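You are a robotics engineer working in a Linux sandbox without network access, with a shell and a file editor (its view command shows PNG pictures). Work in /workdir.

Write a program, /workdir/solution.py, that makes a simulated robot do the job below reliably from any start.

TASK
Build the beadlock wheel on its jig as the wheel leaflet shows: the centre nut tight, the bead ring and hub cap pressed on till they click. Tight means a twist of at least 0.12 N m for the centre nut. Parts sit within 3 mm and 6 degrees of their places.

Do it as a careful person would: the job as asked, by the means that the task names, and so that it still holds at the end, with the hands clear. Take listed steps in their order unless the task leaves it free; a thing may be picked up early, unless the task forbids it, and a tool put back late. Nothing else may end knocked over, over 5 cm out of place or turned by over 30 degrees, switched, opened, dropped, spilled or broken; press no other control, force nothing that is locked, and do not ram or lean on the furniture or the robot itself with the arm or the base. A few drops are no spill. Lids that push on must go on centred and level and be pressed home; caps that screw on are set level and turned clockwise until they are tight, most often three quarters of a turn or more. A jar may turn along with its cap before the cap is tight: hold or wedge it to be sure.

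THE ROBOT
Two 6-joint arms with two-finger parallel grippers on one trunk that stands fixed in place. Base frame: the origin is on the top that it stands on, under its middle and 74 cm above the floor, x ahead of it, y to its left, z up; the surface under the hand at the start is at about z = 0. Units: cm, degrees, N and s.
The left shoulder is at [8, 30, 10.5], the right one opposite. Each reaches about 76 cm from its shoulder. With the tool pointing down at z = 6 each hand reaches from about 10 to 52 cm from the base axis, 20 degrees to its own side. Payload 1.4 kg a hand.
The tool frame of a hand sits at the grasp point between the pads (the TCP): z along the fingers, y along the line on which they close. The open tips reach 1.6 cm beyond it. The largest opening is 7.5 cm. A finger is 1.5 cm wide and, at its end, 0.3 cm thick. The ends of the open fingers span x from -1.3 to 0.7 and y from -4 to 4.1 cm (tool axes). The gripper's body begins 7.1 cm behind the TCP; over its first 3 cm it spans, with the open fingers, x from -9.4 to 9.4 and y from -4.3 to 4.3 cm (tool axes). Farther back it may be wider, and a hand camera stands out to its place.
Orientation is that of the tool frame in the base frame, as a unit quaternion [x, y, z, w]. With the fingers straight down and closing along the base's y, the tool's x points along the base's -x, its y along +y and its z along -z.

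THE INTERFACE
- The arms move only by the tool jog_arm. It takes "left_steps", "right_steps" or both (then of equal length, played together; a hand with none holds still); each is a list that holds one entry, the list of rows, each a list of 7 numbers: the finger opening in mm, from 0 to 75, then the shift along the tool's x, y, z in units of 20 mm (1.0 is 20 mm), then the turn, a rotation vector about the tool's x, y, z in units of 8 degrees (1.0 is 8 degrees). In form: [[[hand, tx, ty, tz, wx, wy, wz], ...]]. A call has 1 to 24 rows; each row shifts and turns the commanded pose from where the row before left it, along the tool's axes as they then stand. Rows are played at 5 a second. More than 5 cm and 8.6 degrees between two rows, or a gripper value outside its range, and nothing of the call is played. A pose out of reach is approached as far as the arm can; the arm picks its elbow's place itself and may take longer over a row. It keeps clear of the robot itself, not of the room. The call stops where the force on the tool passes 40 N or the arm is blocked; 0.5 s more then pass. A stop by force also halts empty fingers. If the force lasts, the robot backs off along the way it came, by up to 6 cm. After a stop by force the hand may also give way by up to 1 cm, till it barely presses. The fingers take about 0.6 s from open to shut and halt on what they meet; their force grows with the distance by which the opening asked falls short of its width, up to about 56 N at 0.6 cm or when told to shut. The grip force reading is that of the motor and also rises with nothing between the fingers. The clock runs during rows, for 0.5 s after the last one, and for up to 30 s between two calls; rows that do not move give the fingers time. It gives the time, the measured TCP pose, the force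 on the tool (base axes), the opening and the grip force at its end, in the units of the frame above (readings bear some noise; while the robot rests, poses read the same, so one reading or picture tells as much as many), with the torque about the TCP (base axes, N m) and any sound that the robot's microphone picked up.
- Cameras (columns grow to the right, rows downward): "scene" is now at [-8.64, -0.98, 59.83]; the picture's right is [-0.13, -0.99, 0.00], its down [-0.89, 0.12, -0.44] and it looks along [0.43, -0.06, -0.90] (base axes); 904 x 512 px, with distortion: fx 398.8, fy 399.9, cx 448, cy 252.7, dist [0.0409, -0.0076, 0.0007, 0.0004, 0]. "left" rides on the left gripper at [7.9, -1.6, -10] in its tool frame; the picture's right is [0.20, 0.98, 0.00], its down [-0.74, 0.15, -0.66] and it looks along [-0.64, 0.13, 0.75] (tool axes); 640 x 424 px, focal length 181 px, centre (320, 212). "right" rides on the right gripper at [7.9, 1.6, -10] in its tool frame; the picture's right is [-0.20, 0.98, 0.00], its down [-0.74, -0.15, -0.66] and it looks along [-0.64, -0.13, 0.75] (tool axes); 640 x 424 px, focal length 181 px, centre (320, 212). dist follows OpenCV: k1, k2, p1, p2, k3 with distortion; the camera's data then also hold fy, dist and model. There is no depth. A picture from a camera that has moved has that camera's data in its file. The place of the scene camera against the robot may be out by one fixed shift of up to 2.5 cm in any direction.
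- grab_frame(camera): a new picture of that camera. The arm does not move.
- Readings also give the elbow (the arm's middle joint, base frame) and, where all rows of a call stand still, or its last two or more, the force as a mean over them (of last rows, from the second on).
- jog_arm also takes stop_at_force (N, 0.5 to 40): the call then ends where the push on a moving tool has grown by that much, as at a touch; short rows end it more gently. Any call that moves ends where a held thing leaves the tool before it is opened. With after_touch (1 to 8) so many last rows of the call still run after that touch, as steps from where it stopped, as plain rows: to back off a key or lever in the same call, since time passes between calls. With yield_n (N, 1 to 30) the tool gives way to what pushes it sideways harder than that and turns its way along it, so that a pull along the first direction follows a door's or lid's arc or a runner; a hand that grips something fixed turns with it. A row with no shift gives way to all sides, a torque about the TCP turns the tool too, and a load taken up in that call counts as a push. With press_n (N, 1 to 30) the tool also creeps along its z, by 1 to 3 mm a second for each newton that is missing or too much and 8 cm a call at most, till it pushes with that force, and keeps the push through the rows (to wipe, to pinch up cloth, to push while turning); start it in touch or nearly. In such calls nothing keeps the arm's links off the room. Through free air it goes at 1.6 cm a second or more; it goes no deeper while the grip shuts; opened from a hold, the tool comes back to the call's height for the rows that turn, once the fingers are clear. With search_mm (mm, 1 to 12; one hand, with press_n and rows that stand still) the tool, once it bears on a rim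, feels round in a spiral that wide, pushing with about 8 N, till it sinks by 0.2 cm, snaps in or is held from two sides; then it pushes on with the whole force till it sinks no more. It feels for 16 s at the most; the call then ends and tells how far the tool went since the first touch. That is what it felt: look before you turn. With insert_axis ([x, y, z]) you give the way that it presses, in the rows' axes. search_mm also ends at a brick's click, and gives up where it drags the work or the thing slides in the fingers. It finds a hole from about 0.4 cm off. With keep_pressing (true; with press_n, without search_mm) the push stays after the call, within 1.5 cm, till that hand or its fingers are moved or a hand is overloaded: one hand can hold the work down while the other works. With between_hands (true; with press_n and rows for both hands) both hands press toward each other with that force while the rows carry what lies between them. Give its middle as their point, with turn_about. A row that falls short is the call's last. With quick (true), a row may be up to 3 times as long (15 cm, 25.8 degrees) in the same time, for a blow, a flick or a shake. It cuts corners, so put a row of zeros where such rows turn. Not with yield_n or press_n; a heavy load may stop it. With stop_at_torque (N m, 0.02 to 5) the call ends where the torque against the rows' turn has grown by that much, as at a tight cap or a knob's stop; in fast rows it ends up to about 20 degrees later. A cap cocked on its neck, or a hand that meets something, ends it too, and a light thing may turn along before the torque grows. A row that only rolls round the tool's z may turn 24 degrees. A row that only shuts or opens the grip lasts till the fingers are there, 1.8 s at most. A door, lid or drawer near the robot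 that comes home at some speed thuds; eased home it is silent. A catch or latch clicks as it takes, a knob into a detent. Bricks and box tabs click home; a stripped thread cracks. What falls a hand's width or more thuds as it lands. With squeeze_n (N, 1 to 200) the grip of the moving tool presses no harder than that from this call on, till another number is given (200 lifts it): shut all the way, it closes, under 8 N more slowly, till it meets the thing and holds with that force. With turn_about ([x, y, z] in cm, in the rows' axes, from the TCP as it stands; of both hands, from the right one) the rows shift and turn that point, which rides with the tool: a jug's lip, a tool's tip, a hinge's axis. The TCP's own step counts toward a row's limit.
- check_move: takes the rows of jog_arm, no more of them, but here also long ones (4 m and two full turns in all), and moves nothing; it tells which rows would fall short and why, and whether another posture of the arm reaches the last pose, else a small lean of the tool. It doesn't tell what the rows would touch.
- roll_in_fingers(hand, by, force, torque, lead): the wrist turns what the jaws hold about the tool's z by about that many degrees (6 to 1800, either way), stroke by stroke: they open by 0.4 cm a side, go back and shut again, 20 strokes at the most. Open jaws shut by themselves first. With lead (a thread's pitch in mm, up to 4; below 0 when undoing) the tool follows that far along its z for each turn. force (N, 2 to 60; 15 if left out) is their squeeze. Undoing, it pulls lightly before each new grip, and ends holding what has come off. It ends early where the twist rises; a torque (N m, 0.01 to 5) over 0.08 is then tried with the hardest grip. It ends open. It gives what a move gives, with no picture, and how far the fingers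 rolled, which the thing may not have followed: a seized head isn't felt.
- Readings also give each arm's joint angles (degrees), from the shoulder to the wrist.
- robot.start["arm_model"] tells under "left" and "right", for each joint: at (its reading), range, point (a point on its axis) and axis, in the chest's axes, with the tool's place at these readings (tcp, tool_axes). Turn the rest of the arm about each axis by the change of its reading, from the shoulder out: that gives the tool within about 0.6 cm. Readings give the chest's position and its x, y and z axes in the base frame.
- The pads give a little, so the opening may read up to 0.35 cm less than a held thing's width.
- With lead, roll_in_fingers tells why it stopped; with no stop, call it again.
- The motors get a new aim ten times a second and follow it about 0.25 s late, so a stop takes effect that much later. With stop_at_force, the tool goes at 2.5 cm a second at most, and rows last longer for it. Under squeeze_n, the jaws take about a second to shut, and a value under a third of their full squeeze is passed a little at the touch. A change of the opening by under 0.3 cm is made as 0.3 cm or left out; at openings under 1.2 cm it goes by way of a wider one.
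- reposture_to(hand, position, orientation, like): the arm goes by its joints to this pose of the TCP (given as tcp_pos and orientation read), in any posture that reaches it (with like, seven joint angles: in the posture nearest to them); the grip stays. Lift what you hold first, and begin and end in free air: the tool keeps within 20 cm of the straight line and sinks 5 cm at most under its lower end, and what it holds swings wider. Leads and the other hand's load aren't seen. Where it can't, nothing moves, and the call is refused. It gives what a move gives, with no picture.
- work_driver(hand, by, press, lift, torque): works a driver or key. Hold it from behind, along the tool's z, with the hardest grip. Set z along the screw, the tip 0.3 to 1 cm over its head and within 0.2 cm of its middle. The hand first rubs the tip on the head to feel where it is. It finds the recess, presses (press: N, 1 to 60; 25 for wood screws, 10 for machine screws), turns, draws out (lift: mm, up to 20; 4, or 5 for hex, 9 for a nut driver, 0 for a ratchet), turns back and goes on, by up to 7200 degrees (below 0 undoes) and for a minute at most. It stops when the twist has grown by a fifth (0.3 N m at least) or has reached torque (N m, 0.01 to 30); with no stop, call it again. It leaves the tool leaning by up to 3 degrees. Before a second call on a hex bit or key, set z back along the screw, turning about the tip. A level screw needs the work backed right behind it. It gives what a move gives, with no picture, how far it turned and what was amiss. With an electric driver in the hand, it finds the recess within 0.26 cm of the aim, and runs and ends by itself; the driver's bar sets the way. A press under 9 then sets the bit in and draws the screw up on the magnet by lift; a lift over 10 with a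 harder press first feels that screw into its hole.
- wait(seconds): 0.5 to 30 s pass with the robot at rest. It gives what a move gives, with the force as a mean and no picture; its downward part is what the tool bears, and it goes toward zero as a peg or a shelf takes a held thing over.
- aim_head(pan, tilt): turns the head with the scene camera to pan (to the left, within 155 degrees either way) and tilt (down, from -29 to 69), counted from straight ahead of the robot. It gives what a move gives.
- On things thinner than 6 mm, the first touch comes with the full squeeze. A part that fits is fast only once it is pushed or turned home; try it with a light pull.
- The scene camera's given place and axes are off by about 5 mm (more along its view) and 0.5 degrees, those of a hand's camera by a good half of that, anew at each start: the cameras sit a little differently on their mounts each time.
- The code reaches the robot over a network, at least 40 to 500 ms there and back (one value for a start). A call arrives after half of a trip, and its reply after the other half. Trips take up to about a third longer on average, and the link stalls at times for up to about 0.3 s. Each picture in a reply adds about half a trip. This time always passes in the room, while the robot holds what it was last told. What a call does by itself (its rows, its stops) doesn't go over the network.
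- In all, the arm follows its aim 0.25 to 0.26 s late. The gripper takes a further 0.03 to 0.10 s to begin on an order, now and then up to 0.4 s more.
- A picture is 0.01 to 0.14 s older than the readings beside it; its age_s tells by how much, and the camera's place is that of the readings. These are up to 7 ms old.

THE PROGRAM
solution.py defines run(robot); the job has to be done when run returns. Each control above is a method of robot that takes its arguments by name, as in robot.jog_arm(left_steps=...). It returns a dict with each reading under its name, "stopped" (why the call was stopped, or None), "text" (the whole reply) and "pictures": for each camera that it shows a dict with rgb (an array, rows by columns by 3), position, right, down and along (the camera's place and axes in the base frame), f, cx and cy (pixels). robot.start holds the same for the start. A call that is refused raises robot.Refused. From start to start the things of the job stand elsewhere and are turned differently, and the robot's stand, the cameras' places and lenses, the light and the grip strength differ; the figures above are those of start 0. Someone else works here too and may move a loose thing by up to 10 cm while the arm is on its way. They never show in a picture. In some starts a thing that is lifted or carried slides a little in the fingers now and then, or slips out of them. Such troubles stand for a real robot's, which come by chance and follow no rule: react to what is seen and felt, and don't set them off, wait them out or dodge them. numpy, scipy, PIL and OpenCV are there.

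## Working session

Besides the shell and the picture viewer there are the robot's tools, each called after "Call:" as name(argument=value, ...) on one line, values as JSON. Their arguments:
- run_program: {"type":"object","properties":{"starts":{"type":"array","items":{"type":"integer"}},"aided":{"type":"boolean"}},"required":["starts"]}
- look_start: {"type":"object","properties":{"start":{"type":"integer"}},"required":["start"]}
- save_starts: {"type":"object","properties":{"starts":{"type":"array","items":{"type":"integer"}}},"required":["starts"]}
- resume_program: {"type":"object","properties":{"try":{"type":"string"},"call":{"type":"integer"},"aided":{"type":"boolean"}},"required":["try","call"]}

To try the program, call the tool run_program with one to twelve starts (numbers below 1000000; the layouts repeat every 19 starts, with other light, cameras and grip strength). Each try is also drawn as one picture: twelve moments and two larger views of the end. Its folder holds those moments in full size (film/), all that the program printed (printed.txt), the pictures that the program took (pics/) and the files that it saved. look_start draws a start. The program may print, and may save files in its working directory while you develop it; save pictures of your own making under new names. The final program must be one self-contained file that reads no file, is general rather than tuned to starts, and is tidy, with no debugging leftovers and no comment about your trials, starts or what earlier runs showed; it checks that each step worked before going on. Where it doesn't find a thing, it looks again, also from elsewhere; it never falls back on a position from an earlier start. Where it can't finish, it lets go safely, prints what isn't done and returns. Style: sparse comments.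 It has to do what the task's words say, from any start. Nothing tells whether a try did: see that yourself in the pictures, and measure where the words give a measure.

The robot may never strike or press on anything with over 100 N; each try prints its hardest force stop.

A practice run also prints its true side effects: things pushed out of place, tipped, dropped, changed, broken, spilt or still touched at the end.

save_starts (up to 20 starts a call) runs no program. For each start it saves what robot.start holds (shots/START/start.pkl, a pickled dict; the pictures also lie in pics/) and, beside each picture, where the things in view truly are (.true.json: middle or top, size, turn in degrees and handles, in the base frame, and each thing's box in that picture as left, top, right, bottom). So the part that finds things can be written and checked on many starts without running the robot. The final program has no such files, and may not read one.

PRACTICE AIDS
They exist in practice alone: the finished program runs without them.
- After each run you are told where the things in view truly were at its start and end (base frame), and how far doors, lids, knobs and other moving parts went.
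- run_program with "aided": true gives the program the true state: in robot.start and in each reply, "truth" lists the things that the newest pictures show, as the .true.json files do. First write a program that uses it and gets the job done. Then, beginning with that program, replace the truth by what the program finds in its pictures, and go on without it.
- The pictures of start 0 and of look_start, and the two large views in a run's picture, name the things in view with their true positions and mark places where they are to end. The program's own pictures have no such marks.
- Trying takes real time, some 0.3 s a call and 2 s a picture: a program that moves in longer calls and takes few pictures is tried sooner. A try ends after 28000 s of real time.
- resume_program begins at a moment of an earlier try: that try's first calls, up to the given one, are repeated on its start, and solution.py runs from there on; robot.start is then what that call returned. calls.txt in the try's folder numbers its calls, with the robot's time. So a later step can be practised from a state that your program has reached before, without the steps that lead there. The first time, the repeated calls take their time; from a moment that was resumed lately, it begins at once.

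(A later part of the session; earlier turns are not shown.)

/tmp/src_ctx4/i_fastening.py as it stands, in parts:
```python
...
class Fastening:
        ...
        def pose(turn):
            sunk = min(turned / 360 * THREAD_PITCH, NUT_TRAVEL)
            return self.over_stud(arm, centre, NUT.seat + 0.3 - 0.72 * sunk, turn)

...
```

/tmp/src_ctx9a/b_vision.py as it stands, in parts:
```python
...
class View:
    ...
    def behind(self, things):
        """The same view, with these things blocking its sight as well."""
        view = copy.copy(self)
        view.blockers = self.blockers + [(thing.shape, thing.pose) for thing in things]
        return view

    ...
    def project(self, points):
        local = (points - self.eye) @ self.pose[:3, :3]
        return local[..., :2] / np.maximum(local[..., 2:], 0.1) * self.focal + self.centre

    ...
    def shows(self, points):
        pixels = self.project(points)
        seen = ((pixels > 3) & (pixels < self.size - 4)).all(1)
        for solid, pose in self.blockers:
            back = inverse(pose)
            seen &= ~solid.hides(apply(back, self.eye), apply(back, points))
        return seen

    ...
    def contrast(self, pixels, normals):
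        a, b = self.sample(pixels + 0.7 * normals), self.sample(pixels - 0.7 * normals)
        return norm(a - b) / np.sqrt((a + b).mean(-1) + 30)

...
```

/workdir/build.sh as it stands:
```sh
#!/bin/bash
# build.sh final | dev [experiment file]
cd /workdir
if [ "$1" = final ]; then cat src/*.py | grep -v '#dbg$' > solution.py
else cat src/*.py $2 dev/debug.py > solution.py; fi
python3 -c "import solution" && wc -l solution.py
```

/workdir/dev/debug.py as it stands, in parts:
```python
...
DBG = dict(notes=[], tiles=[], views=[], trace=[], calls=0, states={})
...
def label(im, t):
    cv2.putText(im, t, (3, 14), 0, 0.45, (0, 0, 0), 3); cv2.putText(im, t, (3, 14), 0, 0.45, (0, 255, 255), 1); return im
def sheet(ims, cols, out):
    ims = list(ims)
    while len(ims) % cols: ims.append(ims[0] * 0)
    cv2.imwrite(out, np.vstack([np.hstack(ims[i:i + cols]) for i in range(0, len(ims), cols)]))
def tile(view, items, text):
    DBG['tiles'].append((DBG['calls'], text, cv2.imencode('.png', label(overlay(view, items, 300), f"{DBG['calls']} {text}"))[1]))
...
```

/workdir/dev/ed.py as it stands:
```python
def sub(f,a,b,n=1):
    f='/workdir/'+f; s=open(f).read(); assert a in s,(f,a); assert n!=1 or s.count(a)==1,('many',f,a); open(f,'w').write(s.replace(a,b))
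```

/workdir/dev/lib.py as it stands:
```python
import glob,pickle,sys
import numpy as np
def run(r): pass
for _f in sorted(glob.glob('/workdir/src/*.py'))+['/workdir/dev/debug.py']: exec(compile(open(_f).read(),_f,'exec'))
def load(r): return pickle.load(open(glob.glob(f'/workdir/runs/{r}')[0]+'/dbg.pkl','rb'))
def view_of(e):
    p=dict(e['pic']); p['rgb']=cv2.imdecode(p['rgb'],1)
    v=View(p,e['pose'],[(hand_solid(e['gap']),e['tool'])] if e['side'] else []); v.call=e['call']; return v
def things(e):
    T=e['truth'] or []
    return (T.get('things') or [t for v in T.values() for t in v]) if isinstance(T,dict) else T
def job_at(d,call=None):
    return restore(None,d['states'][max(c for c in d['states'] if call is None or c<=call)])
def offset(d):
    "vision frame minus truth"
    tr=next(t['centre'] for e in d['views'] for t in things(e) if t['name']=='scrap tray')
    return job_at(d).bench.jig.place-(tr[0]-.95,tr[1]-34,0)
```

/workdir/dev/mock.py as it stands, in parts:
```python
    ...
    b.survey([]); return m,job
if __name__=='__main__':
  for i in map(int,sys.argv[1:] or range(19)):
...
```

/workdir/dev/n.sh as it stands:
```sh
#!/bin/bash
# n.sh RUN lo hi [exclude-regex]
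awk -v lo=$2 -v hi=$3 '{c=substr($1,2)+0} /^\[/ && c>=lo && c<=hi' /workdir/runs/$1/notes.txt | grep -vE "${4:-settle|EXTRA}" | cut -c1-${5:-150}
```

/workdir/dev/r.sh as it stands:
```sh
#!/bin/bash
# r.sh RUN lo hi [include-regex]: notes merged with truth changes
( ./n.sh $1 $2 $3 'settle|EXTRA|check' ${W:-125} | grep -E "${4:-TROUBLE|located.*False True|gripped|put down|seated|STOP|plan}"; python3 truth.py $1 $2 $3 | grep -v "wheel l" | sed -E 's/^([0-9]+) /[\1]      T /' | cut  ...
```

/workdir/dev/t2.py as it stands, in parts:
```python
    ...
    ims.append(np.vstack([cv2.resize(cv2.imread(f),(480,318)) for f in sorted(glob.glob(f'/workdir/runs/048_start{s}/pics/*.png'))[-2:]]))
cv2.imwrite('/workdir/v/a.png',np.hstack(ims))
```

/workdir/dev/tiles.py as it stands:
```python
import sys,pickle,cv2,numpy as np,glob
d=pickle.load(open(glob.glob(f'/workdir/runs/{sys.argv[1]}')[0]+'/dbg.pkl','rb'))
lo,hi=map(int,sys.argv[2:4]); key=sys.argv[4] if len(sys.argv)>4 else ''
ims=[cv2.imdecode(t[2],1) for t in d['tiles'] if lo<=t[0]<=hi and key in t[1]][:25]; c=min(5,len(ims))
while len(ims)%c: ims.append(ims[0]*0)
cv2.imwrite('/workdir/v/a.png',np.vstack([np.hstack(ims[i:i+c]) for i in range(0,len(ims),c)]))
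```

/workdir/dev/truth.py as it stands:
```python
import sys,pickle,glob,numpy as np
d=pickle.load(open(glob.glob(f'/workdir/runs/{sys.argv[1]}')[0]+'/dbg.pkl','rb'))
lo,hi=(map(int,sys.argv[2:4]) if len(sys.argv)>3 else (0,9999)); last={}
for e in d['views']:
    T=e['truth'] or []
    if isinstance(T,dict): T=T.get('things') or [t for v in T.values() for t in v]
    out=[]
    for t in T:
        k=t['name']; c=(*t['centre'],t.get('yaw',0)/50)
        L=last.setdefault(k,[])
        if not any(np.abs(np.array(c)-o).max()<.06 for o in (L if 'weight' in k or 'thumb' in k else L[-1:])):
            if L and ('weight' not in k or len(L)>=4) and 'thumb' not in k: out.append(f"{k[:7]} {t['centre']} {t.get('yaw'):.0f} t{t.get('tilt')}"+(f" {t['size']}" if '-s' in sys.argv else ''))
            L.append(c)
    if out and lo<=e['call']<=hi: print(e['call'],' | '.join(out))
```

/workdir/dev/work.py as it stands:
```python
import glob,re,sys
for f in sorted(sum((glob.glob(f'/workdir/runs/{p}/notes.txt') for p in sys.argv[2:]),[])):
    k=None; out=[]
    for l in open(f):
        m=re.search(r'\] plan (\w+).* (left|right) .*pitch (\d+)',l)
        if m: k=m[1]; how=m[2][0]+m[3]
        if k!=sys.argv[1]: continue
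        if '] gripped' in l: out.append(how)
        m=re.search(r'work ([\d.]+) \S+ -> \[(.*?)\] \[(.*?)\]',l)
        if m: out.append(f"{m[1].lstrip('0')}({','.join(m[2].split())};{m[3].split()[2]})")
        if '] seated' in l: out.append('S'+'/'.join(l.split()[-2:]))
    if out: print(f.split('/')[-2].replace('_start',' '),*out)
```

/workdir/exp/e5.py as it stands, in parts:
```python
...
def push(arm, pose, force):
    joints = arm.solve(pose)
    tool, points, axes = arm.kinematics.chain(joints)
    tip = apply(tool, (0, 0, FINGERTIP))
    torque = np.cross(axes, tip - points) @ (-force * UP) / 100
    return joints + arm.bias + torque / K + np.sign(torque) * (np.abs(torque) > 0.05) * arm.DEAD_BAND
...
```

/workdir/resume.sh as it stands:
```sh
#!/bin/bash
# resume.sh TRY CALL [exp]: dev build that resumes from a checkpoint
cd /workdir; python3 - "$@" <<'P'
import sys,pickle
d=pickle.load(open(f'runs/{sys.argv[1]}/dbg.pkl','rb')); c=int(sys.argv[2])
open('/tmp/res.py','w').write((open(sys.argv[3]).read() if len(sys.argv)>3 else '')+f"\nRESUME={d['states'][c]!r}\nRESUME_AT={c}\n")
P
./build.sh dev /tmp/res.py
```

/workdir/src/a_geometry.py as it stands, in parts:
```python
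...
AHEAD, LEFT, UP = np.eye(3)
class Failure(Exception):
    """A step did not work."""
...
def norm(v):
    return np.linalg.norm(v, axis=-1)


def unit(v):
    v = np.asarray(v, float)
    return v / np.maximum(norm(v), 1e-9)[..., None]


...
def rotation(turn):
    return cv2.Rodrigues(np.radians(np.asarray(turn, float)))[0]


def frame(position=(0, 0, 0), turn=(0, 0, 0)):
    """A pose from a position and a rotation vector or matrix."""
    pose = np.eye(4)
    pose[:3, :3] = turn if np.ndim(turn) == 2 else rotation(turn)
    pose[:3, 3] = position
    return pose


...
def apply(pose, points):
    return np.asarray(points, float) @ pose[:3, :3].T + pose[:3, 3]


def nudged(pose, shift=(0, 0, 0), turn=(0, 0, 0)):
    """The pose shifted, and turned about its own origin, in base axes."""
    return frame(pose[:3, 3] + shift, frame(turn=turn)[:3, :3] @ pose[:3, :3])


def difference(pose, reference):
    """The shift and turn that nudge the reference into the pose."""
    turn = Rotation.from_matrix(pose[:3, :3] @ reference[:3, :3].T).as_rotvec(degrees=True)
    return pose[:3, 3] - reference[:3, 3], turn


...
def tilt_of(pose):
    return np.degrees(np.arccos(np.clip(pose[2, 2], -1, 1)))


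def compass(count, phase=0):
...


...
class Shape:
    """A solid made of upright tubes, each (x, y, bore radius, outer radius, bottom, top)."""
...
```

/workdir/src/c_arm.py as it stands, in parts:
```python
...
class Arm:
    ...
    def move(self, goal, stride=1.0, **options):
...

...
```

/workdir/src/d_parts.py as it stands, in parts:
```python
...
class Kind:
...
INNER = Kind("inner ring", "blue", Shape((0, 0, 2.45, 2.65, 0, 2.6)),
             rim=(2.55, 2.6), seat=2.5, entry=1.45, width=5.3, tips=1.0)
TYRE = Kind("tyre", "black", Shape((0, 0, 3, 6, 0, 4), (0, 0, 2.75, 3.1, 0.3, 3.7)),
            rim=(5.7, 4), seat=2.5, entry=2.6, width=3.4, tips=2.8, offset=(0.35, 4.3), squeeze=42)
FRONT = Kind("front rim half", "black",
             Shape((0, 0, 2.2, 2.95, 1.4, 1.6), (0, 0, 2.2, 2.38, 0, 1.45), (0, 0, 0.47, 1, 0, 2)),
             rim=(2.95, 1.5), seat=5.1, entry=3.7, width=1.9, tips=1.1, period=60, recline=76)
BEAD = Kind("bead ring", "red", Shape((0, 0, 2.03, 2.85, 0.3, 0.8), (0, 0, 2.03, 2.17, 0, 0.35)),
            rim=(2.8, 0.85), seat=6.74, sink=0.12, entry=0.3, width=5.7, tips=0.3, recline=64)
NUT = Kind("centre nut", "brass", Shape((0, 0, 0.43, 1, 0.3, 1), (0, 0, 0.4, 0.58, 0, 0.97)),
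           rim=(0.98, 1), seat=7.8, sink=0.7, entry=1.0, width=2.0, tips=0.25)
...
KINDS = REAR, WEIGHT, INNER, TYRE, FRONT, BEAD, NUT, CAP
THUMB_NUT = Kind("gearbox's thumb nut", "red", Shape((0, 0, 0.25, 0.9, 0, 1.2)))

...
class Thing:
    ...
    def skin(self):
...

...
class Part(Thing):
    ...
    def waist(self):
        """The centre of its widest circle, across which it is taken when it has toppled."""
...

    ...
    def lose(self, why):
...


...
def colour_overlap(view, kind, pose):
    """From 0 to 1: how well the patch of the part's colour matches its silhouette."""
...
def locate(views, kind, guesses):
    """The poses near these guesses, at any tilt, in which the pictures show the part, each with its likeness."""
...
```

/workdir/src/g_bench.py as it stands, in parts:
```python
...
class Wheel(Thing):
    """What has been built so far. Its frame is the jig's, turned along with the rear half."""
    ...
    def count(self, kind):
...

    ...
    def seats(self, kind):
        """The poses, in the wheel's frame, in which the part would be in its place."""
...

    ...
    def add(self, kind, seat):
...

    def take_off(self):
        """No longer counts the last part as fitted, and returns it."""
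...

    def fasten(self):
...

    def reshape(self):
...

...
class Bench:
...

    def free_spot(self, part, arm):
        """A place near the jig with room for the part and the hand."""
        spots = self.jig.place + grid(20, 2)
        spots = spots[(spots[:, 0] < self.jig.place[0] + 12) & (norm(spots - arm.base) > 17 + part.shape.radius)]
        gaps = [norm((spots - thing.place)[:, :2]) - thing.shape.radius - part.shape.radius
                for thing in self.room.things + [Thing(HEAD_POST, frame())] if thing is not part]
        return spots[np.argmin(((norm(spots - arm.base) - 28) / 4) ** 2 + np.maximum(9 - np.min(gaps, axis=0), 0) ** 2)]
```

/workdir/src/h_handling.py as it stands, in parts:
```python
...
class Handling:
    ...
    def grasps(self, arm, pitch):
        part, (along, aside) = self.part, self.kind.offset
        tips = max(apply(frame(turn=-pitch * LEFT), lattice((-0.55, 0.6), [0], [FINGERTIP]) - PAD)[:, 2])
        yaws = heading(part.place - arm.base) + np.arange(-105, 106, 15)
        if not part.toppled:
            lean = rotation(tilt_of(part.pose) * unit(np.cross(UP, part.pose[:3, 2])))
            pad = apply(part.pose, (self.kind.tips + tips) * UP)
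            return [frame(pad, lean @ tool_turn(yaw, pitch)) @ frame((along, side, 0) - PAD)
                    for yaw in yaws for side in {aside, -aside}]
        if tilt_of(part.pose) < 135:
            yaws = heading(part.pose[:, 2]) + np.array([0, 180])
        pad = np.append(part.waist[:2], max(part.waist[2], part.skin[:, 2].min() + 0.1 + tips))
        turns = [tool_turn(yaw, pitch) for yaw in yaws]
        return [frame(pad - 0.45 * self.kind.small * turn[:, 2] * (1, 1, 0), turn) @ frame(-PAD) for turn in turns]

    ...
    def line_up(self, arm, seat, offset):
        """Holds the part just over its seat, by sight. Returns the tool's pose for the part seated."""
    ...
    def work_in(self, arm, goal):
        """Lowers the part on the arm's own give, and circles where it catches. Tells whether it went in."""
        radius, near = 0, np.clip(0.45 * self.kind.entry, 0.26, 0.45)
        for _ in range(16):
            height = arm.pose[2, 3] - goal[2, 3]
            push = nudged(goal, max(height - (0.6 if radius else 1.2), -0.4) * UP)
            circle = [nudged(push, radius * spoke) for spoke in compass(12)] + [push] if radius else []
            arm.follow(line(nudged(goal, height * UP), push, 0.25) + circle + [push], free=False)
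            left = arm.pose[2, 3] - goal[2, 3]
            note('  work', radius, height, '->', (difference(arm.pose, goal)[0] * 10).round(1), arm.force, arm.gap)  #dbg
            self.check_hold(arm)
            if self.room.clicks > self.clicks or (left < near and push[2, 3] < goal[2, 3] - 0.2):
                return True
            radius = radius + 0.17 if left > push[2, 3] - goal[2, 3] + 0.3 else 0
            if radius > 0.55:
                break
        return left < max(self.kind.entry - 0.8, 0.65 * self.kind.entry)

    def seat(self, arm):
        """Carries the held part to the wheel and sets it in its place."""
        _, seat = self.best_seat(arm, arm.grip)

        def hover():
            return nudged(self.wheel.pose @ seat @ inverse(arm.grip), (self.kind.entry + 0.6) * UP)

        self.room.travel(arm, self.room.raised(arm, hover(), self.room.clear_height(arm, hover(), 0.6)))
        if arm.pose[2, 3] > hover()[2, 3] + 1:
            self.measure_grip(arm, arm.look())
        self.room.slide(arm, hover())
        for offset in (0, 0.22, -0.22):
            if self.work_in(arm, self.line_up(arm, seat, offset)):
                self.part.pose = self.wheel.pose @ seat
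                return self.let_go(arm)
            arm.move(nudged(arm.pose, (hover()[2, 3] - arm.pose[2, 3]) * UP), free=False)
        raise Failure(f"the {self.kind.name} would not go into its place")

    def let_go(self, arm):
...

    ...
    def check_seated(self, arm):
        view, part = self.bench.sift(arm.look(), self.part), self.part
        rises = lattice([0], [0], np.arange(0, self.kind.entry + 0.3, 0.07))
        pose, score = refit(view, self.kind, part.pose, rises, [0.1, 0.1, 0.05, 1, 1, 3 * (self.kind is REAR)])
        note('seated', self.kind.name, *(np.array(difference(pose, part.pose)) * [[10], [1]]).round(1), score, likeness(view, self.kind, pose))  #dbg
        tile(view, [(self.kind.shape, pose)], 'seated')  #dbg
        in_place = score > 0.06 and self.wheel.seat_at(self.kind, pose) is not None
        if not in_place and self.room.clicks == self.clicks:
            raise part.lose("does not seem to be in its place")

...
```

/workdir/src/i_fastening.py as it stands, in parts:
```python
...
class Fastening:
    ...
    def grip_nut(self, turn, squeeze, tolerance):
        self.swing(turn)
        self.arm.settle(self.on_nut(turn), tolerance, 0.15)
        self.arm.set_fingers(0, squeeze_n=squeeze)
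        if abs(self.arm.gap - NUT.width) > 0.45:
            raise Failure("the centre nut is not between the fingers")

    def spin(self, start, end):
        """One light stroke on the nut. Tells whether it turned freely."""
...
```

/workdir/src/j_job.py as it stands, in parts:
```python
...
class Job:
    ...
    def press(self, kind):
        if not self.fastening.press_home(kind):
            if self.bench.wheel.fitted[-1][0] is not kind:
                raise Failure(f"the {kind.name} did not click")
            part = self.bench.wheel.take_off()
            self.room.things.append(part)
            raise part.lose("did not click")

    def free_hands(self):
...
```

```bash
cd /workdir/dev && cat > edgemap.py <<'E'
"mean edge agreement over (r,z) for held parts; caches cases in /tmp/held.pkl"
from lib import *
import os
if not os.path.exists('/tmp/held.pkl'):
    cases=[]
    for r in sorted(glob.glob('/workdir/runs/03[6-9]*')+glob.glob('/workdir/runs/04[0258]*')):
        if not os.path.exists(r+'/dbg.pkl'): continue
        r=os.path.basename(r); V=load(r)['views']
        cases+=[(r,e,V[i-1] if not e['lifted'] else None) for i,e in enumerate(V) if 'held' in e]
    pickle.dump(cases,open('/tmp/held.pkl','wb'))
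cases=pickle.load(open('/tmp/held.pkl','rb'))
if __name__=='__main__':
  ims=[]
  for k in map(int,sys.argv[1:]):
    K=KINDS[k]; H=min(K.shape.height,4); span=max(K.shape.radius+.3,H+.7); st=span/70
    rs=np.arange(70)*st+.05; zs=np.arange(70)*st-.35
    acc=np.zeros((70,70)); n=0
    C=[(e,t) for r,e,t in cases if e['held']==k and e['score']>.15 and not e['lifted']][-22:]
    for e,t in C:
      for x in (e,):
        v=view_of(x); sp=compass(48); g=e['got']
        for i,z in enumerate(zs):
            P=apply(g,(sp[None]*rs[:,None,None]+z*UP).reshape(-1,3)); T=np.tile(np.cross(UP,sp),(len(rs),1))@g[:3,:3].T
            px=v.project(P); al=unit(v.project(P+.01*T)-px); nn=al[:,::-1]*(1,-1)
            a,b=v.contrast(px,nn),v.contrast(px,al)
            acc[i]+=(((a-b)/(a+b+.5))*v.shows(P)).reshape(len(rs),-1).mean(1)
        n+=1
    acc/=n
    pk=(acc==cv2.dilate(acc,np.ones((7,7))))&(acc>.12)
    print(K.name,n,[(round(rs[j],2),round(zs[i],2),round(acc[i,j],2)) for i,j in sorted(np.argwhere(pk).tolist(),key=lambda q:-acc[tuple(q)])[:6]].__repr__().replace('np.float64',''))
    im=cv2.applyColorMap(cv2.resize((np.clip(acc/acc.max(),0,1)**.7*255).astype('u1')[::-1],None,fx=5,fy=5),cv2.COLORMAP_INFERNO)
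    for x,y,b,o,lo,hi in K.shape.tubes:
        q=lambda r,z:(int((r-.05)/st*5+2.5),int(350-(z+.35)/st*5-2.5))
        if x==0: cv2.rectangle(im,q(b,lo),q(o,hi),(0,255,0),1)
    ims.append(label(im,K.name))
  sheet(ims,4,'/workdir/v/a.png')
E
python3 edgemap.py 0 1 2 3 5 6 7
```

```text
rear rim half 22 [((2.33), (1.4), (0.35)), ((3.07), (0.39), (0.33)), ((2.4), (0.39), (0.29)), ((0.39), (1.66), (0.24)), ((2.67), (0.99), (0.22)), ((0.72), (1.66), (0.21))]
brass weight 22 [((0.58), (0.14), (0.24)), ((0.42), (2.21), (0.23)), ((0.9), (0.59), (0.2)), ((1.39), (1.2), (0.17)), ((0.42), (0.55), (0.15)), ((0.38), (1.16), (0.13))]
inner ring 22 [((2.6), (-0.11), (0.48)), ((2.5), (2.71), (0.45)), ((2.69), (2.53), (0.41)), ((3.3), (1.87), (0.21)), ((1.94), (1.02), (0.2)), ((3.21), (1.49), (0.19))]
tyre 22 [((2.75), (3.97), (0.39)), ((1.67), (1.81), (0.34)), ((6.08), (3.97), (0.33)), ((2.12), (1.18), (0.29)), ((2.57), (0.64), (0.29)), ((6.08), (0.73), (0.23))]
bead ring 22 [((2.03), (0.82), (0.52)), ((2.88), (0.86), (0.42)), ((1.85), (0.37), (0.37)), ((2.8), (0.1), (0.36)), ((2.34), (1.5), (0.26)), ((2.43), (-0.35), (0.26))]
centre nut 22 [((0.44), (1.03), (0.57)), ((0.85), (0.48), (0.29)), ((1.02), (1.03), (0.29)), ((0.97), (0.23), (0.27)), ((0.88), (-0.01), (0.24)), ((1.53), (0.48), (0.23))]
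hub cap 22 [((0.64), (-0.07), (0.28)), ((0.74), (1.01), (0.2)), ((0.51), (0.5), (0.17)), ((0.62), (0.76), (0.17)), ((1.21), (0.7), (0.16)), ((1.1), (-0.02), (0.12))]
```

View /workdir/v/a.png

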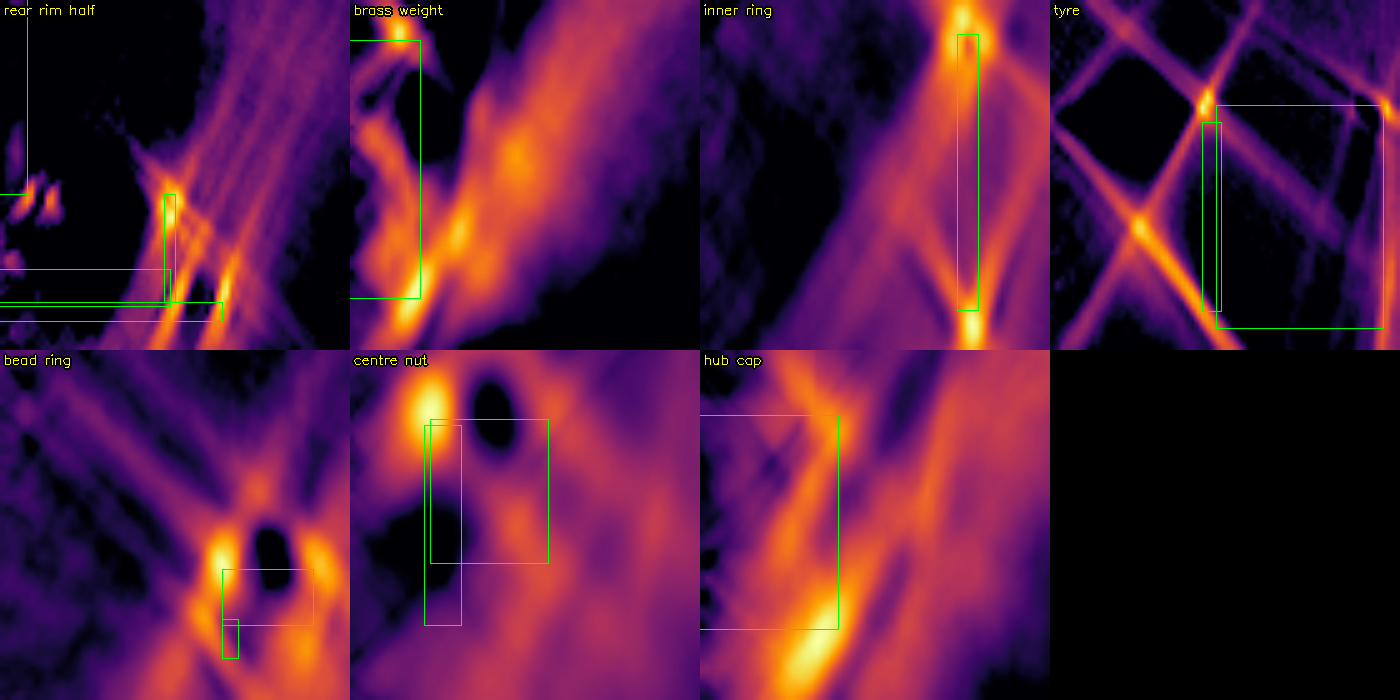

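```bash
cd /workdir && cat dev/ed.py && python3 - <<'E'
import sys; sys.path.insert(0,'dev')
from ed import sub
sub('src/d_parts.py','''Shape((0, 0, 2.2, 2.95, 1.4, 1.6), (0, 0, 2.2, 2.38, 0, 1.45), (0, 0, 0.47, 1, 0, 2)),
             rim=(2.95, 1.5),''','''Shape((0, 0, 2.38, 2.97, 1.55, 1.66), (0, 0, 2.38, 2.58, 0, 1.6), (0, 0, 0.5, 1, 0, 2)),
             rim=(2.95, 1.6),''')
E
cd dev; cat > t.py <<'E'
from edgemap import *
OLD=Shape((0, 0, 2.2, 2.95, 1.4, 1.6), (0, 0, 2.2, 2.38, 0, 1.45), (0, 0, 0.47, 1, 0, 2)); NEW=FRONT.shape
for k,nm in ((5,'bead'),(6,'cent'),(7,'hub ')):
  for m in (OLD,NEW):
    FRONT.shape=m; E=[];S=[]
    for r,e,_ in cases:
        if e['held']!=k or not e['lifted']: continue
        T={t['name'][:4]:t for t in things(e)}
        if nm not in T or 'rear' not in T: continue
        true=np.array(T[nm]['centre'])-T['rear']['centre']
        if norm(true[:2])>1 or T['rear'].get('tilt',0)>0: continue
        w=Wheel(); w.pose=e['wheel'][1]
        for K in KINDS[:k]:
            for _ in range(K.count): w.add(K,w.seats(K)[0])
            if K.sink: w.fasten()
        v=view_of(e); held=Thing(KINDS[k].shape,e['got']); p=w.locate(v.behind([held]))
        err=(true-(held.middle-p[:3,3]-5.5*UP))*10; raw=(true-(held.middle-w.place-5.5*UP))*10
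        lev=unit(e['tool'][:3,0]*(1,1,0)); side=e['tool'][:3,1]
        E.append((err@lev,err@side,err[2],raw@lev,raw@side,raw[2])); S.append(float(DBG['notes'][-1].split()[-1]))
        if m is NEW and (norm(err[:2])>1.6 or '75' in r): print('   ',r,e['call'],np.array(E[-1]).round(1))
    E=np.array(E); print(nm,len(E),'med',np.median(E,0),'sd',1.48*np.median(abs(E-np.median(E,0)),0),'score',np.min(S),np.median(S))
E
python3 t.py
```

```text
def sub(f,a,b,n=1):
    f='/workdir/'+f; s=open(f).read(); assert a in s,(f,a); assert n!=1 or s.count(a)==1,('many',f,a); open(f,'w').write(s.replace(a,b))
bead 45 med [ 0.7  -0.27  0.25  0.45 -0.17  0.27] sd [0.94 0.57 0.77 0.86 0.46 0.86] score 0.08 0.16
    036_start25 446 [-1.8 -1.4 -5.  -2.3 -1.2 -4.9]
    036_start25 450 [-1.8 -1.1 -5.3 -2.2 -0.3 -5.1]
    036_start25 459 [-2.3 -1.1 -4.6 -2.3 -0.7 -4.5]
    036_start35 269 [-1.5 -0.6 -0.8 -1.5 -0.6 -0.7]
    037_start26 320 [ 2.4 -0.3  0.7  1.8  0.1  0.6]
    037_start31 244 [2.2 0.8 1.2 1.4 0.7 1.2]
    042_start43 363 [ 1.9 -0.5  0.3  1.3 -0.2  0.3]
    042_start44 526 [-2.3 -0.2  0.7 -2.1 -0.4  0.6]
    042_start44 720 [-3.3 -0.8 -1.6 -2.7 -0.9 -1.7]
    042_start45 271 [ 1.7  0.2  0.5  1.  -0.1  0.4]
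    048_start75 288 [ 1.6 -0.8  1.9  1.4 -0.6  1.7]
bead 45 med [ 0.48 -0.33  0.29  0.45 -0.17  0.27] sd [0.9  0.63 0.96 0.86 0.46 0.86] score 0.09 0.2
cent 35 med [ 0.13  0.12  0.66 -0.02 -0.07  0.38] sd [0.84 0.62 1.11 0.96 0.49 0.89] score 0.28 0.47
    036_start35 301 [ 2.1 -0.2  1.4  1.2  0.   0.8]
    036_start37 314 [5.  0.9 1.7 3.9 0.9 1.3]
    037_start26 359 [ 1.9 -0.2  2.3  1.3 -0.1  1.7]
    037_start34 335 [-1.1  1.3 -0.9 -1.8  1.  -1.3]
    048_start64 283 [ 1.6 -1.1  2.1  1.5 -0.4  1.7]
    048_start75 334 [ 2.  -0.8  2.3  1.  -1.4  1.5]
    048_start75 342 [ 2.3 -0.6  1.7  1.8 -1.   1. ]
cent 35 med [ 0.27  0.15  0.66 -0.02 -0.07  0.38] sd [0.95 0.58 1.12 0.96 0.49 0.89] score 0.28 0.48
hub  57 med [ 0.31  0.21  0.68  0.31 -0.1   0.27] sd [0.66 0.46 0.58 0.68 0.38 0.44] score 0.39 0.51
    036_start30 389 [ 2.3 -0.2  0.1  1.4 -0.7 -0.3]
    036_start32 466 [1.6 0.9 2.1 1.5 0.7 1.7]
    037_start26 498 [ 1.6 -1.   0.8  1.8 -0.3  0.3]
    037_start34 477 [ 1.8 -0.4  1.4  1.  -0.6  0.5]
    039_start40 597 [ 1.9  0.5  1.6  2.2 -0.2  1.2]
    048_start61 423 [ 1.7  0.1  0.5  0.9 -0.2  0.1]
    048_start68 399 [-6.9  0.2  5.6 -7.1  0.1  5.2]
hub  57 med [ 0.3   0.19  0.72  0.31 -0.1   0.27] sd [0.68 0.45 0.5  0.68 0.38 0.44] score 0.38 0.53
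```

```bash
cd /workdir && python3 - <<'E'
import sys; sys.path.insert(0,'dev')
from ed import sub
sub('src/h_handling.py','''        """Lowers the part on the arm's own give, and circles where it catches. Tells whether it went in."""
        radius, near = 0, np.clip(0.45 * self.kind.entry, 0.26, 0.45)
''','''        """Lowers the part on the arm's own give, and circles where it catches. Tells whether it went in."""
        radius, near = 0, np.clip(0.45 * self.kind.entry, 0.26, 0.45)
''')
sub('src/h_handling.py','''            if self.room.clicks > self.clicks or (left < near and push[2, 3] < goal[2, 3] - 0.2):
                return True
            radius = radius + 0.17 if left > push[2, 3] - goal[2, 3] + 0.3 else 0
            if radius > 0.55:
                break
        return left < max(self.kind.entry - 0.8, 0.65 * self.kind.entry)
''','''            centred = norm(difference(arm.pose, goal)[0][:2]) < 0.4
            if self.room.clicks > self.clicks or (centred and left < near and push[2, 3] < goal[2, 3] - 0.2):
                return True
            radius = radius + 0.17 if left > push[2, 3] - goal[2, 3] + 0.3 else 0
            if radius > 0.55 or (self.kind.small and not centred):
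                break
        return centred and left < max(self.kind.entry - 0.8, 0.65 * self.kind.entry)
''')
sub('src/h_handling.py','''        for offset in (0, 0.22, -0.22):
            if self.work_in(arm, self.line_up(arm, seat, offset)):
                self.part.pose = self.wheel.pose @ seat
                return self.let_go(arm)
            arm.move(nudged(arm.pose, (hover()[2, 3] - arm.pose[2, 3]) * UP), free=False)
''','''        offset = 0
        for _ in range(3):
            if self.work_in(arm, self.line_up(arm, seat, offset)):
                self.part.pose = self.wheel.pose @ seat
                return self.let_go(arm)
            # A part that catches late is nearer to the camera than it looked.
            sunk = hover()[2, 3] - arm.pose[2, 3]
            offset = -offset or (-0.22 if sunk > 0.7 else 0.22)
            arm.move(nudged(arm.pose, (sunk + 0.3) * UP), free=False)
''')
sub('src/h_handling.py','''        in_place = score > 0.06 and self.wheel''','''        in_place = score > (0.14 if self.kind is NUT else 0.06) and self.wheel''')
sub('src/g_bench.py','''    def free_spot(self, part, arm):''','''    def doubt(self, kind):
        """Has the part searched for again, if it was the last to be fitted."""
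        if self.wheel.fitted[-1][0] is kind:
            self.room.things.append(self.wheel.take_off())
            self.room.things[-1].lost = True

    def free_spot(self, part, arm):''')
sub('src/j_job.py','''            if self.bench.wheel.fitted[-1][0] is not kind:
                raise Failure(f"the {kind.name} did not click")
            part = self.bench.wheel.take_off()
            self.room.things.append(part)
            raise part.lose("did not click")
''','''            self.bench.doubt(kind)
            raise Failure(f"the {kind.name} did not click")
''')
sub('src/i_fastening.py','''        if abs(self.arm.gap - NUT.width) > 0.45:
''','''        if abs(self.arm.gap - NUT.width) > 0.45:
            if not self.turned:
                self.bench.doubt(NUT)
''')
E
cd dev; for k in rear brass inner tyre bead hub; do echo $k; python3 work.py $k '03[6-9]*' '04*' | grep -E '\.34' | tr ' ' '\n' | grep -E '^\.?[0-9]*\(' | sed -E 's/.*\((.*);.*/\1/' | awk -F, '{d=sqrt($1*$1+$2*$2); if(d>3) printf "%.1f@%.1f ", d,$3} END{print NR}'; done
```

```text
rear
16
brass
145
inner
6
tyre
11
bead
9
hub
80
```

```bash
cd /workdir/dev && cat ident.py; grep -l 'located front' ../runs/0[34]*/notes.txt | while read f; do echo $f $(grep 'located front' $f | grep 'False True' | cut -d' ' -f1 | uniq | tr '\n' ' '); done
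```

```text
"re-run identify offline: ident.py PATTERN [kind] [max sets]"
from lib import *
NM={'tyre':'crawler tyre'}; ims=[]
for r in sorted(glob.glob(f'/workdir/runs/{sys.argv[1]}/dbg.pkl')):
    r=r.split('/')[-2]; d=load(r); n=0
    calls=sorted({int(l[1:l.index(']')]) for l in d['notes'] if ' located ' in l or ' looked ' in l})
    for c in calls:
        b=job_at(d,c-1).bench; part=next((t for t in b.room.things if getattr(t,'lost',0)),None)
        if part is None or (len(sys.argv)>2 and not re.search(sys.argv[2],part.kind.name)): continue
        if len(sys.argv)>3 and (n:=n+1)>int(sys.argv[3]): break
        b.room.things.remove(part); E=[e for e in d['views'] if e['call']<=c][-4:]; V=[view_of(e) for e in E]; k=part.kind
        ts=[t for e in E for t in things(e) if t['name']==NM.get(k.name,k.name)]; off=offset(d)
        ts=[t for t in ts if all(norm(t['centre']+off-p.middle)>1 for p in b.loose+b.wheel.on_top if p.kind is k)]
        t0=time.time(); DBG.update(notes=[],perched=0,all='-a' in sys.argv); p=b.identify(V,part)
        print(r[-7:],c,'truth',*([(np.array(ts[-1]['centre'])+off).round(1),ts[-1]['tilt']] if ts else ['?']),'OK ' if p is not None else 'no ',[n for n in DBG['notes'] if 'located' in n][0][14:],'perched',round(DBG['perched'],2),round(time.time()-t0))
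        if p is not None: ims+=[label(overlay(v,[(k.shape,p)],250),f'{r} {c}') for v in V]
if ims: sheet(ims[:32],8,'/workdir/v/a.png')
../runs/034_start14/notes.txt [348] [370]
../runs/034_start15/notes.txt [341]
../runs/034_start16/notes.txt [418] [449] [475] [496]
../runs/034_start17/notes.txt [331]
../runs/034_start6/notes.txt [540]
../runs/035_start29/notes.txt [270]
../runs/039_start40/notes.txt [374]
../runs/039_start47/notes.txt [392]
../runs/039_start49/notes.txt [266]
../runs/042_start42/notes.txt [237]
../runs/043_start50/notes.txt [117]
../runs/043_start51/notes.txt [119]
../runs/043_start52/notes.txt [108]
../runs/044_start50/notes.txt [145]
../runs/044_start51/notes.txt [146] [169]
../runs/044_start52/notes.txt [103]
../runs/045_start57/notes.txt [292]
../runs/045_start59/notes.txt [304]
```

```bash
cd /workdir/dev && (timeout 550 python3 ident.py '04[345]*' front 2 > /tmp/i1.txt 2>&1 &) ; timeout 550 python3 ident.py '039*' front 4 2>&1 | cut -c1-150; sleep 20; cut -c1-150 /tmp/i1.txt
```

```text
start40 374 truth [30.1  3.5  8.5] 25 OK  front rim half [30.74  3.08  8.21] 25.06 0.32 False True perched 0 29
start47 392 truth [ 43.5 -13.7   1. ] 0 OK  front rim half [ 43.31 -13.89   1.  ] 0.00 0.49 False True perched 0 31
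start49 266 truth [ 25.8 -10.9   8.8] 57 OK  front rim half [ 25.83 -10.84   8.82] 56.19 0.26 False True perched 0 26
```

```bash
sleep 200; cut -c1-150 /tmp/i1.txt; cd /workdir && ./resume.sh 048_start75 357
```

```text
2136 solution.py
```

Call:
resume_program(try="048_start75", call=357, aided=true)

```text
start 75: the program ran to its end; ended at 1068 s after 182 calls; force stops 0; side effects: none; picture: runs/049_start75/film.png
truly, at the start (base frame, cm): rear rim half middle [44.2, -5.6, 3.3], turned 178.0 degrees; brass weight middle [26.3, -5.4, 1.1], turned -78.0 degrees; brass weight middle [24.5, -21.8, 1.1], turned -61.0 degrees; brass weight middle [33.1, -11.0, 1.1], turned 66.0 degrees; brass weight middle [31.9, -14.7, 1.1], turned -130.0 degrees; inner ring middle [29.0, 22.7, 1.3], turned -88.0 degrees; crawler tyre middle [40.6, 9.2, 2.0], turned 135.0 degrees; front rim half middle [20.6, 14.1, 1.0], turned 36.0 degrees; bead ring middle [15.0, -9.4, 0.5], turned 2.0 degrees; centre nut middle [9.0, -1.8, 0.5], turned -74.0 degrees; hub cap middle [36.5, -19.9, 0.6], turned -103.0 degrees; thumb nut middle [42.2, 36.9, 0.6], turned -90.0 degrees; scrap tray middle [30.2, 37.9, 1.1], turned -90.0 degrees; thumb nut middle [42.2, 41.9, 0.6], turned -90.0 degrees; gearbox cover middle [41.7, 52.4, 1.7], turned -90.0 degrees; gearbox leaflet middle [63.1, 53.4, 13.3], turned -90.0 degrees
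truly, at the end (base frame, cm): rear rim half middle [29.2, 3.9, 5.5], turned 175.0 degrees; inner ring middle [29.2, 3.9, 3.8], turned -110.0 degrees; crawler tyre middle [29.2, 3.9, 4.5], turned 94.0 degrees; front rim half middle [29.2, 4.0, 6.1], turned -42.0 degrees; bead ring middle [29.2, 4.0, 7.0], turned 32.0 degrees; centre nut middle [29.7, 5.2, 7.7], turned 76.0 degrees; hub cap middle [36.5, -19.9, 0.6], turned -103.0 degrees; scrap tray middle [30.2, 37.9, 1.1], turned -90.0 degrees; thumb nut middle [42.2, 36.9, 0.6], turned -90.0 degrees; gearbox cover middle [41.7, 52.4, 1.7], turned -90.0 degrees
Trouble: the centre nut is not between the fingers.
Trouble: the centre nut is not between the fingers.
Trouble: the centre nut is not between the fingers.
Trouble: the centre nut is not between the fingers.
Trouble: the centre nut is not between the fingers.
Trouble: the centre nut is not between the fingers.
Trouble: the centre nut is not between the fingers.
Trouble: the centre nut is not between the fingers.
Trouble: the centre nut is not between the fingers.
Not done: tighten the centre nut, fit the hub cap, press the hub cap home.
calls 539 pics 10 cpu 4
```

```bash
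cd /workdir/dev; ./n.sh 049_start75 357 400 'EXTRA' 130 | sed -E 's/ +/ /g'; cut -c1-150 /tmp/i1.txt; grep -n -A6 "def grip_nut" ../solution.py
```

```text
[357] ===== tighten the centre nut
[359] wheel [-0.31 0.61 0.48] -1.47 0.43
[362] settle [-0.69 -3.42 -1.03] [-0.25 -0.4 -0.31]
[363] settle [1.73 0.61 0.64] [-0. -0.25 0.37]
[364] settle [0.15 0.31 1.61] [-0.1 0.14 0.21]
[367] STOP stopped in row 14 (left hand): the torque grew by the amount asked; the commanded pose is now the measured one [29.55 
[367] stroke 73.21 [-4.1 -4.9 3.5] 0.04 1.48
[370] settle [-1.34 -1.4 -1.47] [ 0.27 -0.23 0.06]
[371] settle [ 1. 0.2 -0. ] [-0. -0.17 0.15]
[372] settle [-0.05 0.39 2. ] [ 0.14 -0.03 0.16]
[374] TROUBLE the centre nut is not between the fingers
[379] ===== again
[381] wheel [-0.35 0.13 0.26] -1.47 0.40
[384] settle [-0.59 -0.85 0.18] [-0.43 0.07 -0.1 ]
[387] STOP stopped in row 7 (left hand): the torque grew by the amount asked; the commanded pose is now the measured one [30.17 2
[387] stroke 108.30 [ 2.1 -4.6 2.6] 0.01 1.56
[390] settle [0.39 0.28 0.37] [-0. -0.1 0.33]
start50 106 truth [17.5  3.1  2.8] 77 OK  front rim half [17.55  3.06  2.74] 76.00 0.43 False True perched 0 32
start50 117 truth [17.5  3.1  2.8] 77 OK  front rim half [17.54  3.06  2.74] 76.00 0.41 False True perched 0 32
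start51 119 truth [10.6 -9.5  1. ] 0 OK  front rim half [10.49 -9.31  1.  ] 0.00 0.52 False True perched 0 31
start52 108 truth [20.2 14.6  2.8] 76 OK  front rim half [20.1  14.6   2.75] 76.00 0.49 False True perched 0 32
start52 158 truth [17.  14.4  1. ] 0 OK  front rim half [40.13 19.7   3.62] 9.02 0.29 False True perched 0 22
start50 145 truth [10.6  1.1  1. ] 0 OK  front rim half [10.35  1.06  1.  ] 0.00 0.59 False True perched 0 29
start51 146 truth [  7.1 -12.    1. ] 0 OK  front rim half [  7.08 -11.96   1.  ] 0.00 0.37 False True perched 0 25
start51 169 truth [  7.1 -12.    1. ] 0 OK  front rim half [34.2  14.26  3.61] 2.54 0.27 False True perched 0 38
start52 103 truth [27.7 26.3  1. ] 0 OK  front rim half [27.41 26.38  1.  ] 0.00 0.50 False True perched 0 27
start52 141 truth [21.5 28.2  1. ] 0 OK  front rim half [21.21 28.02  1.  ] 0.00 0.21 False True perched 0 69
start57 292 truth [37.8  3.2  1. ] 0 OK  front rim half [37.84  3.09  1.  ] 0.00 0.42 False True perched 0 28
start59 304 truth [31.5  3.1  7.5] 0 OK  front rim half [31.67  3.24  7.67] 3.76 0.29 False True perched 0 27
1912:    def grip_nut(self, turn, squeeze, tolerance):
1913-        self.swing(turn)
1914-        self.arm.settle(self.on_nut(turn), tolerance, 0.15)
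1915-        self.arm.set_fingers(0, squeeze_n=squeeze)
1916-        if abs(self.arm.gap - NUT.width) > 0.45:
1917-            if not self.turned:
1918-                self.bench.doubt(NUT)
```

```bash
cd /workdir/dev; grep -h '  stroke' ../runs/03[6-9]*/notes.txt ../runs/04[0-8]*/notes.txt | awk '{printf "%.1f\n",$NF}' | sort | uniq -c | tr '\n' ';'; echo; grep -h '  twist' ../runs/03[6-9]*/notes.txt ../runs/04[0-8]*/notes.txt | awk '{printf "%.1f\n",$(NF-1)}' | sort | uniq -c| tr '\n' ';'; echo
cat > t.py <<'E'
from lib import *
import os
for r in sorted(glob.glob('/workdir/runs/039*')+glob.glob('/workdir/runs/04[25]*')):
    if not os.path.exists(r+'/dbg.pkl'): continue
    r=os.path.basename(r); d=load(r); out=[]
    calls=sorted({int(l[1:l.index(']')]) for l in d['notes'] if ' located ' in l})
    n=0
    for c in calls:
        b=job_at(d,c-1).bench
        if not b.wheel.count(TYRE) or b.wheel.count(BEAD): continue
        has=b.wheel.count(FRONT)
        if has and (n:=n+1)>1: continue
        if has: b.wheel.take_off()
        V=[view_of(e).behind([b.wheel]) for e in [e for e in d['views'] if e['call']<=c][-4:]]
        res=sorted(locate(V,FRONT,[b.wheel.pose@frame(5.1*UP)]),key=lambda x:-x[1])
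        p,s=res[0]
        out.append(f"{c} has{has} z{p[2,3]:.1f} t{tilt_of(p):.0f} s{s:.2f} blue{np.mean([colour_overlap(v, replace(FRONT, colour=INNER.colour), p) for v in V]):.3f}")
    if out: print(r,*out,sep=' | ',flush=True)
E
timeout 560 python3 t.py
```

```text
     73 1.9;    219 2.0;     48 2.1;
     11 1.9;     14 2.0;      9 2.1;
039_start40 | 374 has0 z4.9 t35 s0.07 blue0.042
039_start47 | 392 has0 z5.4 t11 s0.16 blue0.080
039_start49 | 266 has0 z5.3 t10 s0.07 blue0.045
042_start42 | 237 has0 z5.2 t1 s0.11 blue0.106 | 327 has1 z7.3 t178 s0.10 blue0.000
042_start43 | 320 has1 z7.5 t177 s0.09 blue0.000
042_start44 | 516 has1 z5.2 t1 s0.40 blue0.000
042_start45 | 257 has1 z5.2 t1 s0.31 blue0.005
042_start46 | 292 has1 z5.2 t1 s0.30 blue0.000
045_start55 | 270 has1 z5.2 t1 s0.37 blue0.000
045_start56 | 313 has1 z5.1 t1 s0.40 blue0.000
045_start57 | 292 has0 z6.6 t167 s0.11 blue0.168 | 342 has1 z5.1 t2 s0.24 blue0.002
045_start59 | 304 has0 z4.5 t26 s0.07 blue0.152
045_start60 | 283 has1 z5.2 t1 s0.29 blue0.000
```

```bash
cd /workdir && python3 - <<'E'
import sys; sys.path.insert(0,'dev')
from ed import sub
sub('src/i_fastening.py','''        if abs(self.arm.gap - NUT.width) > 0.45:
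            if not self.turned:
                self.bench.doubt(NUT)
''','''        if abs(self.arm.gap - NUT.width) > 0.3:
            if self.turned < 360:
                self.turned = 0.0
                self.bench.doubt(NUT)
''')
E
./resume.sh 048_start75 357
```

```text
2137 solution.py
```

Call:
resume_program(try="048_start75", call=357, aided=true)

```text
start 75: the program ran to its end; ended at 1174 s after 88 calls; force stops 0; side effects: none; picture: runs/050_start75/film.png
truly, at the start (base frame, cm): rear rim half middle [44.2, -5.6, 3.3], turned 178.0 degrees; brass weight middle [26.3, -5.4, 1.1], turned -78.0 degrees; brass weight middle [24.5, -21.8, 1.1], turned -61.0 degrees; brass weight middle [33.1, -11.0, 1.1], turned 66.0 degrees; brass weight middle [31.9, -14.7, 1.1], turned -130.0 degrees; inner ring middle [29.0, 22.7, 1.3], turned -88.0 degrees; crawler tyre middle [40.6, 9.2, 2.0], turned 135.0 degrees; front rim half middle [20.6, 14.1, 1.0], turned 36.0 degrees; bead ring middle [15.0, -9.4, 0.5], turned 2.0 degrees; centre nut middle [9.0, -1.8, 0.5], turned -74.0 degrees; hub cap middle [36.5, -19.9, 0.6], turned -103.0 degrees; thumb nut middle [42.2, 36.9, 0.6], turned -90.0 degrees; scrap tray middle [30.2, 37.9, 1.1], turned -90.0 degrees; thumb nut middle [42.2, 41.9, 0.6], turned -90.0 degrees; gearbox cover middle [41.7, 52.4, 1.7], turned -90.0 degrees; gearbox leaflet middle [63.1, 53.4, 13.3], turned -90.0 degrees
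truly, at the end (base frame, cm): rear rim half middle [29.2, 3.9, 5.5], turned 178.0 degrees; crawler tyre middle [29.2, 3.9, 4.5], turned 99.0 degrees; front rim half middle [29.1, 4.0, 6.1], turned -32.0 degrees; bead ring middle [29.1, 4.0, 7.0], turned 45.0 degrees; centre nut middle [30.2, 3.2, 7.7], turned 48.0 degrees; hub cap middle [36.5, -19.9, 0.6], turned -103.0 degrees; scrap tray middle [30.2, 37.9, 1.1], turned -90.0 degrees; thumb nut middle [42.2, 36.9, 0.6], turned -90.0 degrees; thumb nut middle [42.2, 41.9, 0.6], turned -90.0 degrees; gearbox cover middle [41.7, 52.4, 1.7], turned -90.0 degrees
Trouble: the centre nut is not between the fingers.
Trouble: the centre nut seems to lie where no hand can take it.
Trouble: the centre nut seems to lie where no hand can take it.
Trouble: the centre nut seems to lie where no hand can take it.
Trouble: the centre nut seems to lie where no hand can take it.
Trouble: the centre nut seems to lie where no hand can take it.
Trouble: the centre nut seems to lie where no hand can take it.
Trouble: the centre nut seems to lie where no hand can take it.
Trouble: the centre nut seems to lie where no hand can take it.
Trouble: the centre nut seems to lie where no hand can take it.
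Not done: fit the centre nut, tighten the centre nut, fit the hub cap, press the hub cap home.
calls 445 pics 38 cpu 238
```

```bash
cd /workdir/dev; W=130 ./r.sh 050_start75 366 400 | grep -v 'brass w'| head; python3 tiles.py 050_start75 366 385
```

```text
[373] T inner r [29.1, 3.9, 3.8] -106 t0 | front r [29.1, 4.0, 6.1] -32 t0 | bead ri [29.1, 4.0, 7.0] 45 t0 | centre [30.2, 
[379] located centre nut [31.42 2.45 7.72] 82.80 0.14 False True
[379] TROUBLE the centre nut seems to lie where no hand can take it
[387] located centre nut [31.35 2.48 7.78] 94.19 0.18 False True
[387] TROUBLE the centre nut seems to lie where no hand can take it
[395] located centre nut [31.28 2.5 7.76] 91.90 0.16 False True
[395] TROUBLE the centre nut seems to lie where no hand can take it
```

View /workdir/v/a.png

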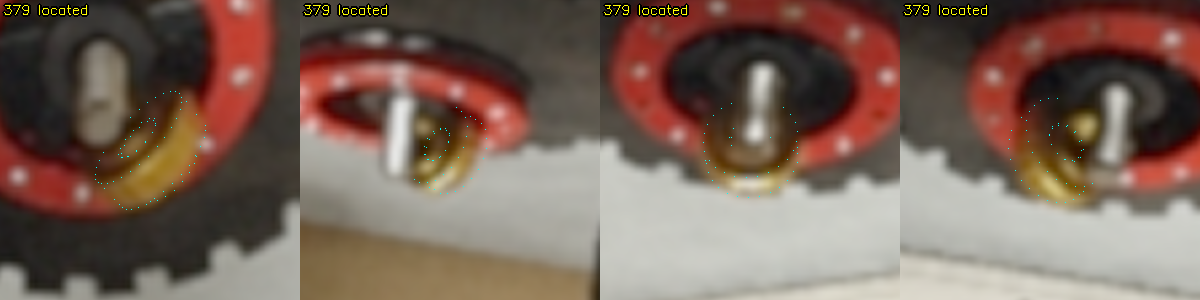

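```bash
cd /workdir && python3 - <<'E'
import sys; sys.path.insert(0,'dev')
from ed import sub
sub('src/h_handling.py','''        if not part.toppled:
            lean = rotation(tilt_of(part.pose) * unit(np.cross(UP, part.pose[:3, 2])))
            pad = apply(part.pose, (self.kind.tips + tips) * UP)
''','''        lowest = (-np.inf, -np.inf, max(part.skin[:, 2].min(), WHEEL_TOP * part.perched) + 0.1 + tips)
        if not part.toppled:
            lean = rotation(tilt_of(part.pose) * unit(np.cross(UP, part.pose[:3, 2])))
            pad = np.maximum(apply(part.pose, (self.kind.tips + tips) * UP), lowest)
''')
sub('src/h_handling.py','''        pad = np.append(part.waist[:2], max(part.waist[2], part.skin[:, 2].min() + 0.1 + tips))
''','''        pad = np.maximum(part.waist, lowest)
''')
sub('src/d_parts.py','''THUMB_NUT = Kind(''','''WHEEL_TOP = BEAD.seat - BEAD.sink + BEAD.shape.height
THUMB_NUT = Kind(''')
E
grep ===== runs/050_start75/notes.txt | head -3; ./resume.sh 048_start75 357
```

```text
[357] ===== tighten the centre nut
[370] ===== again
[379] ===== again
2139 solution.py
```

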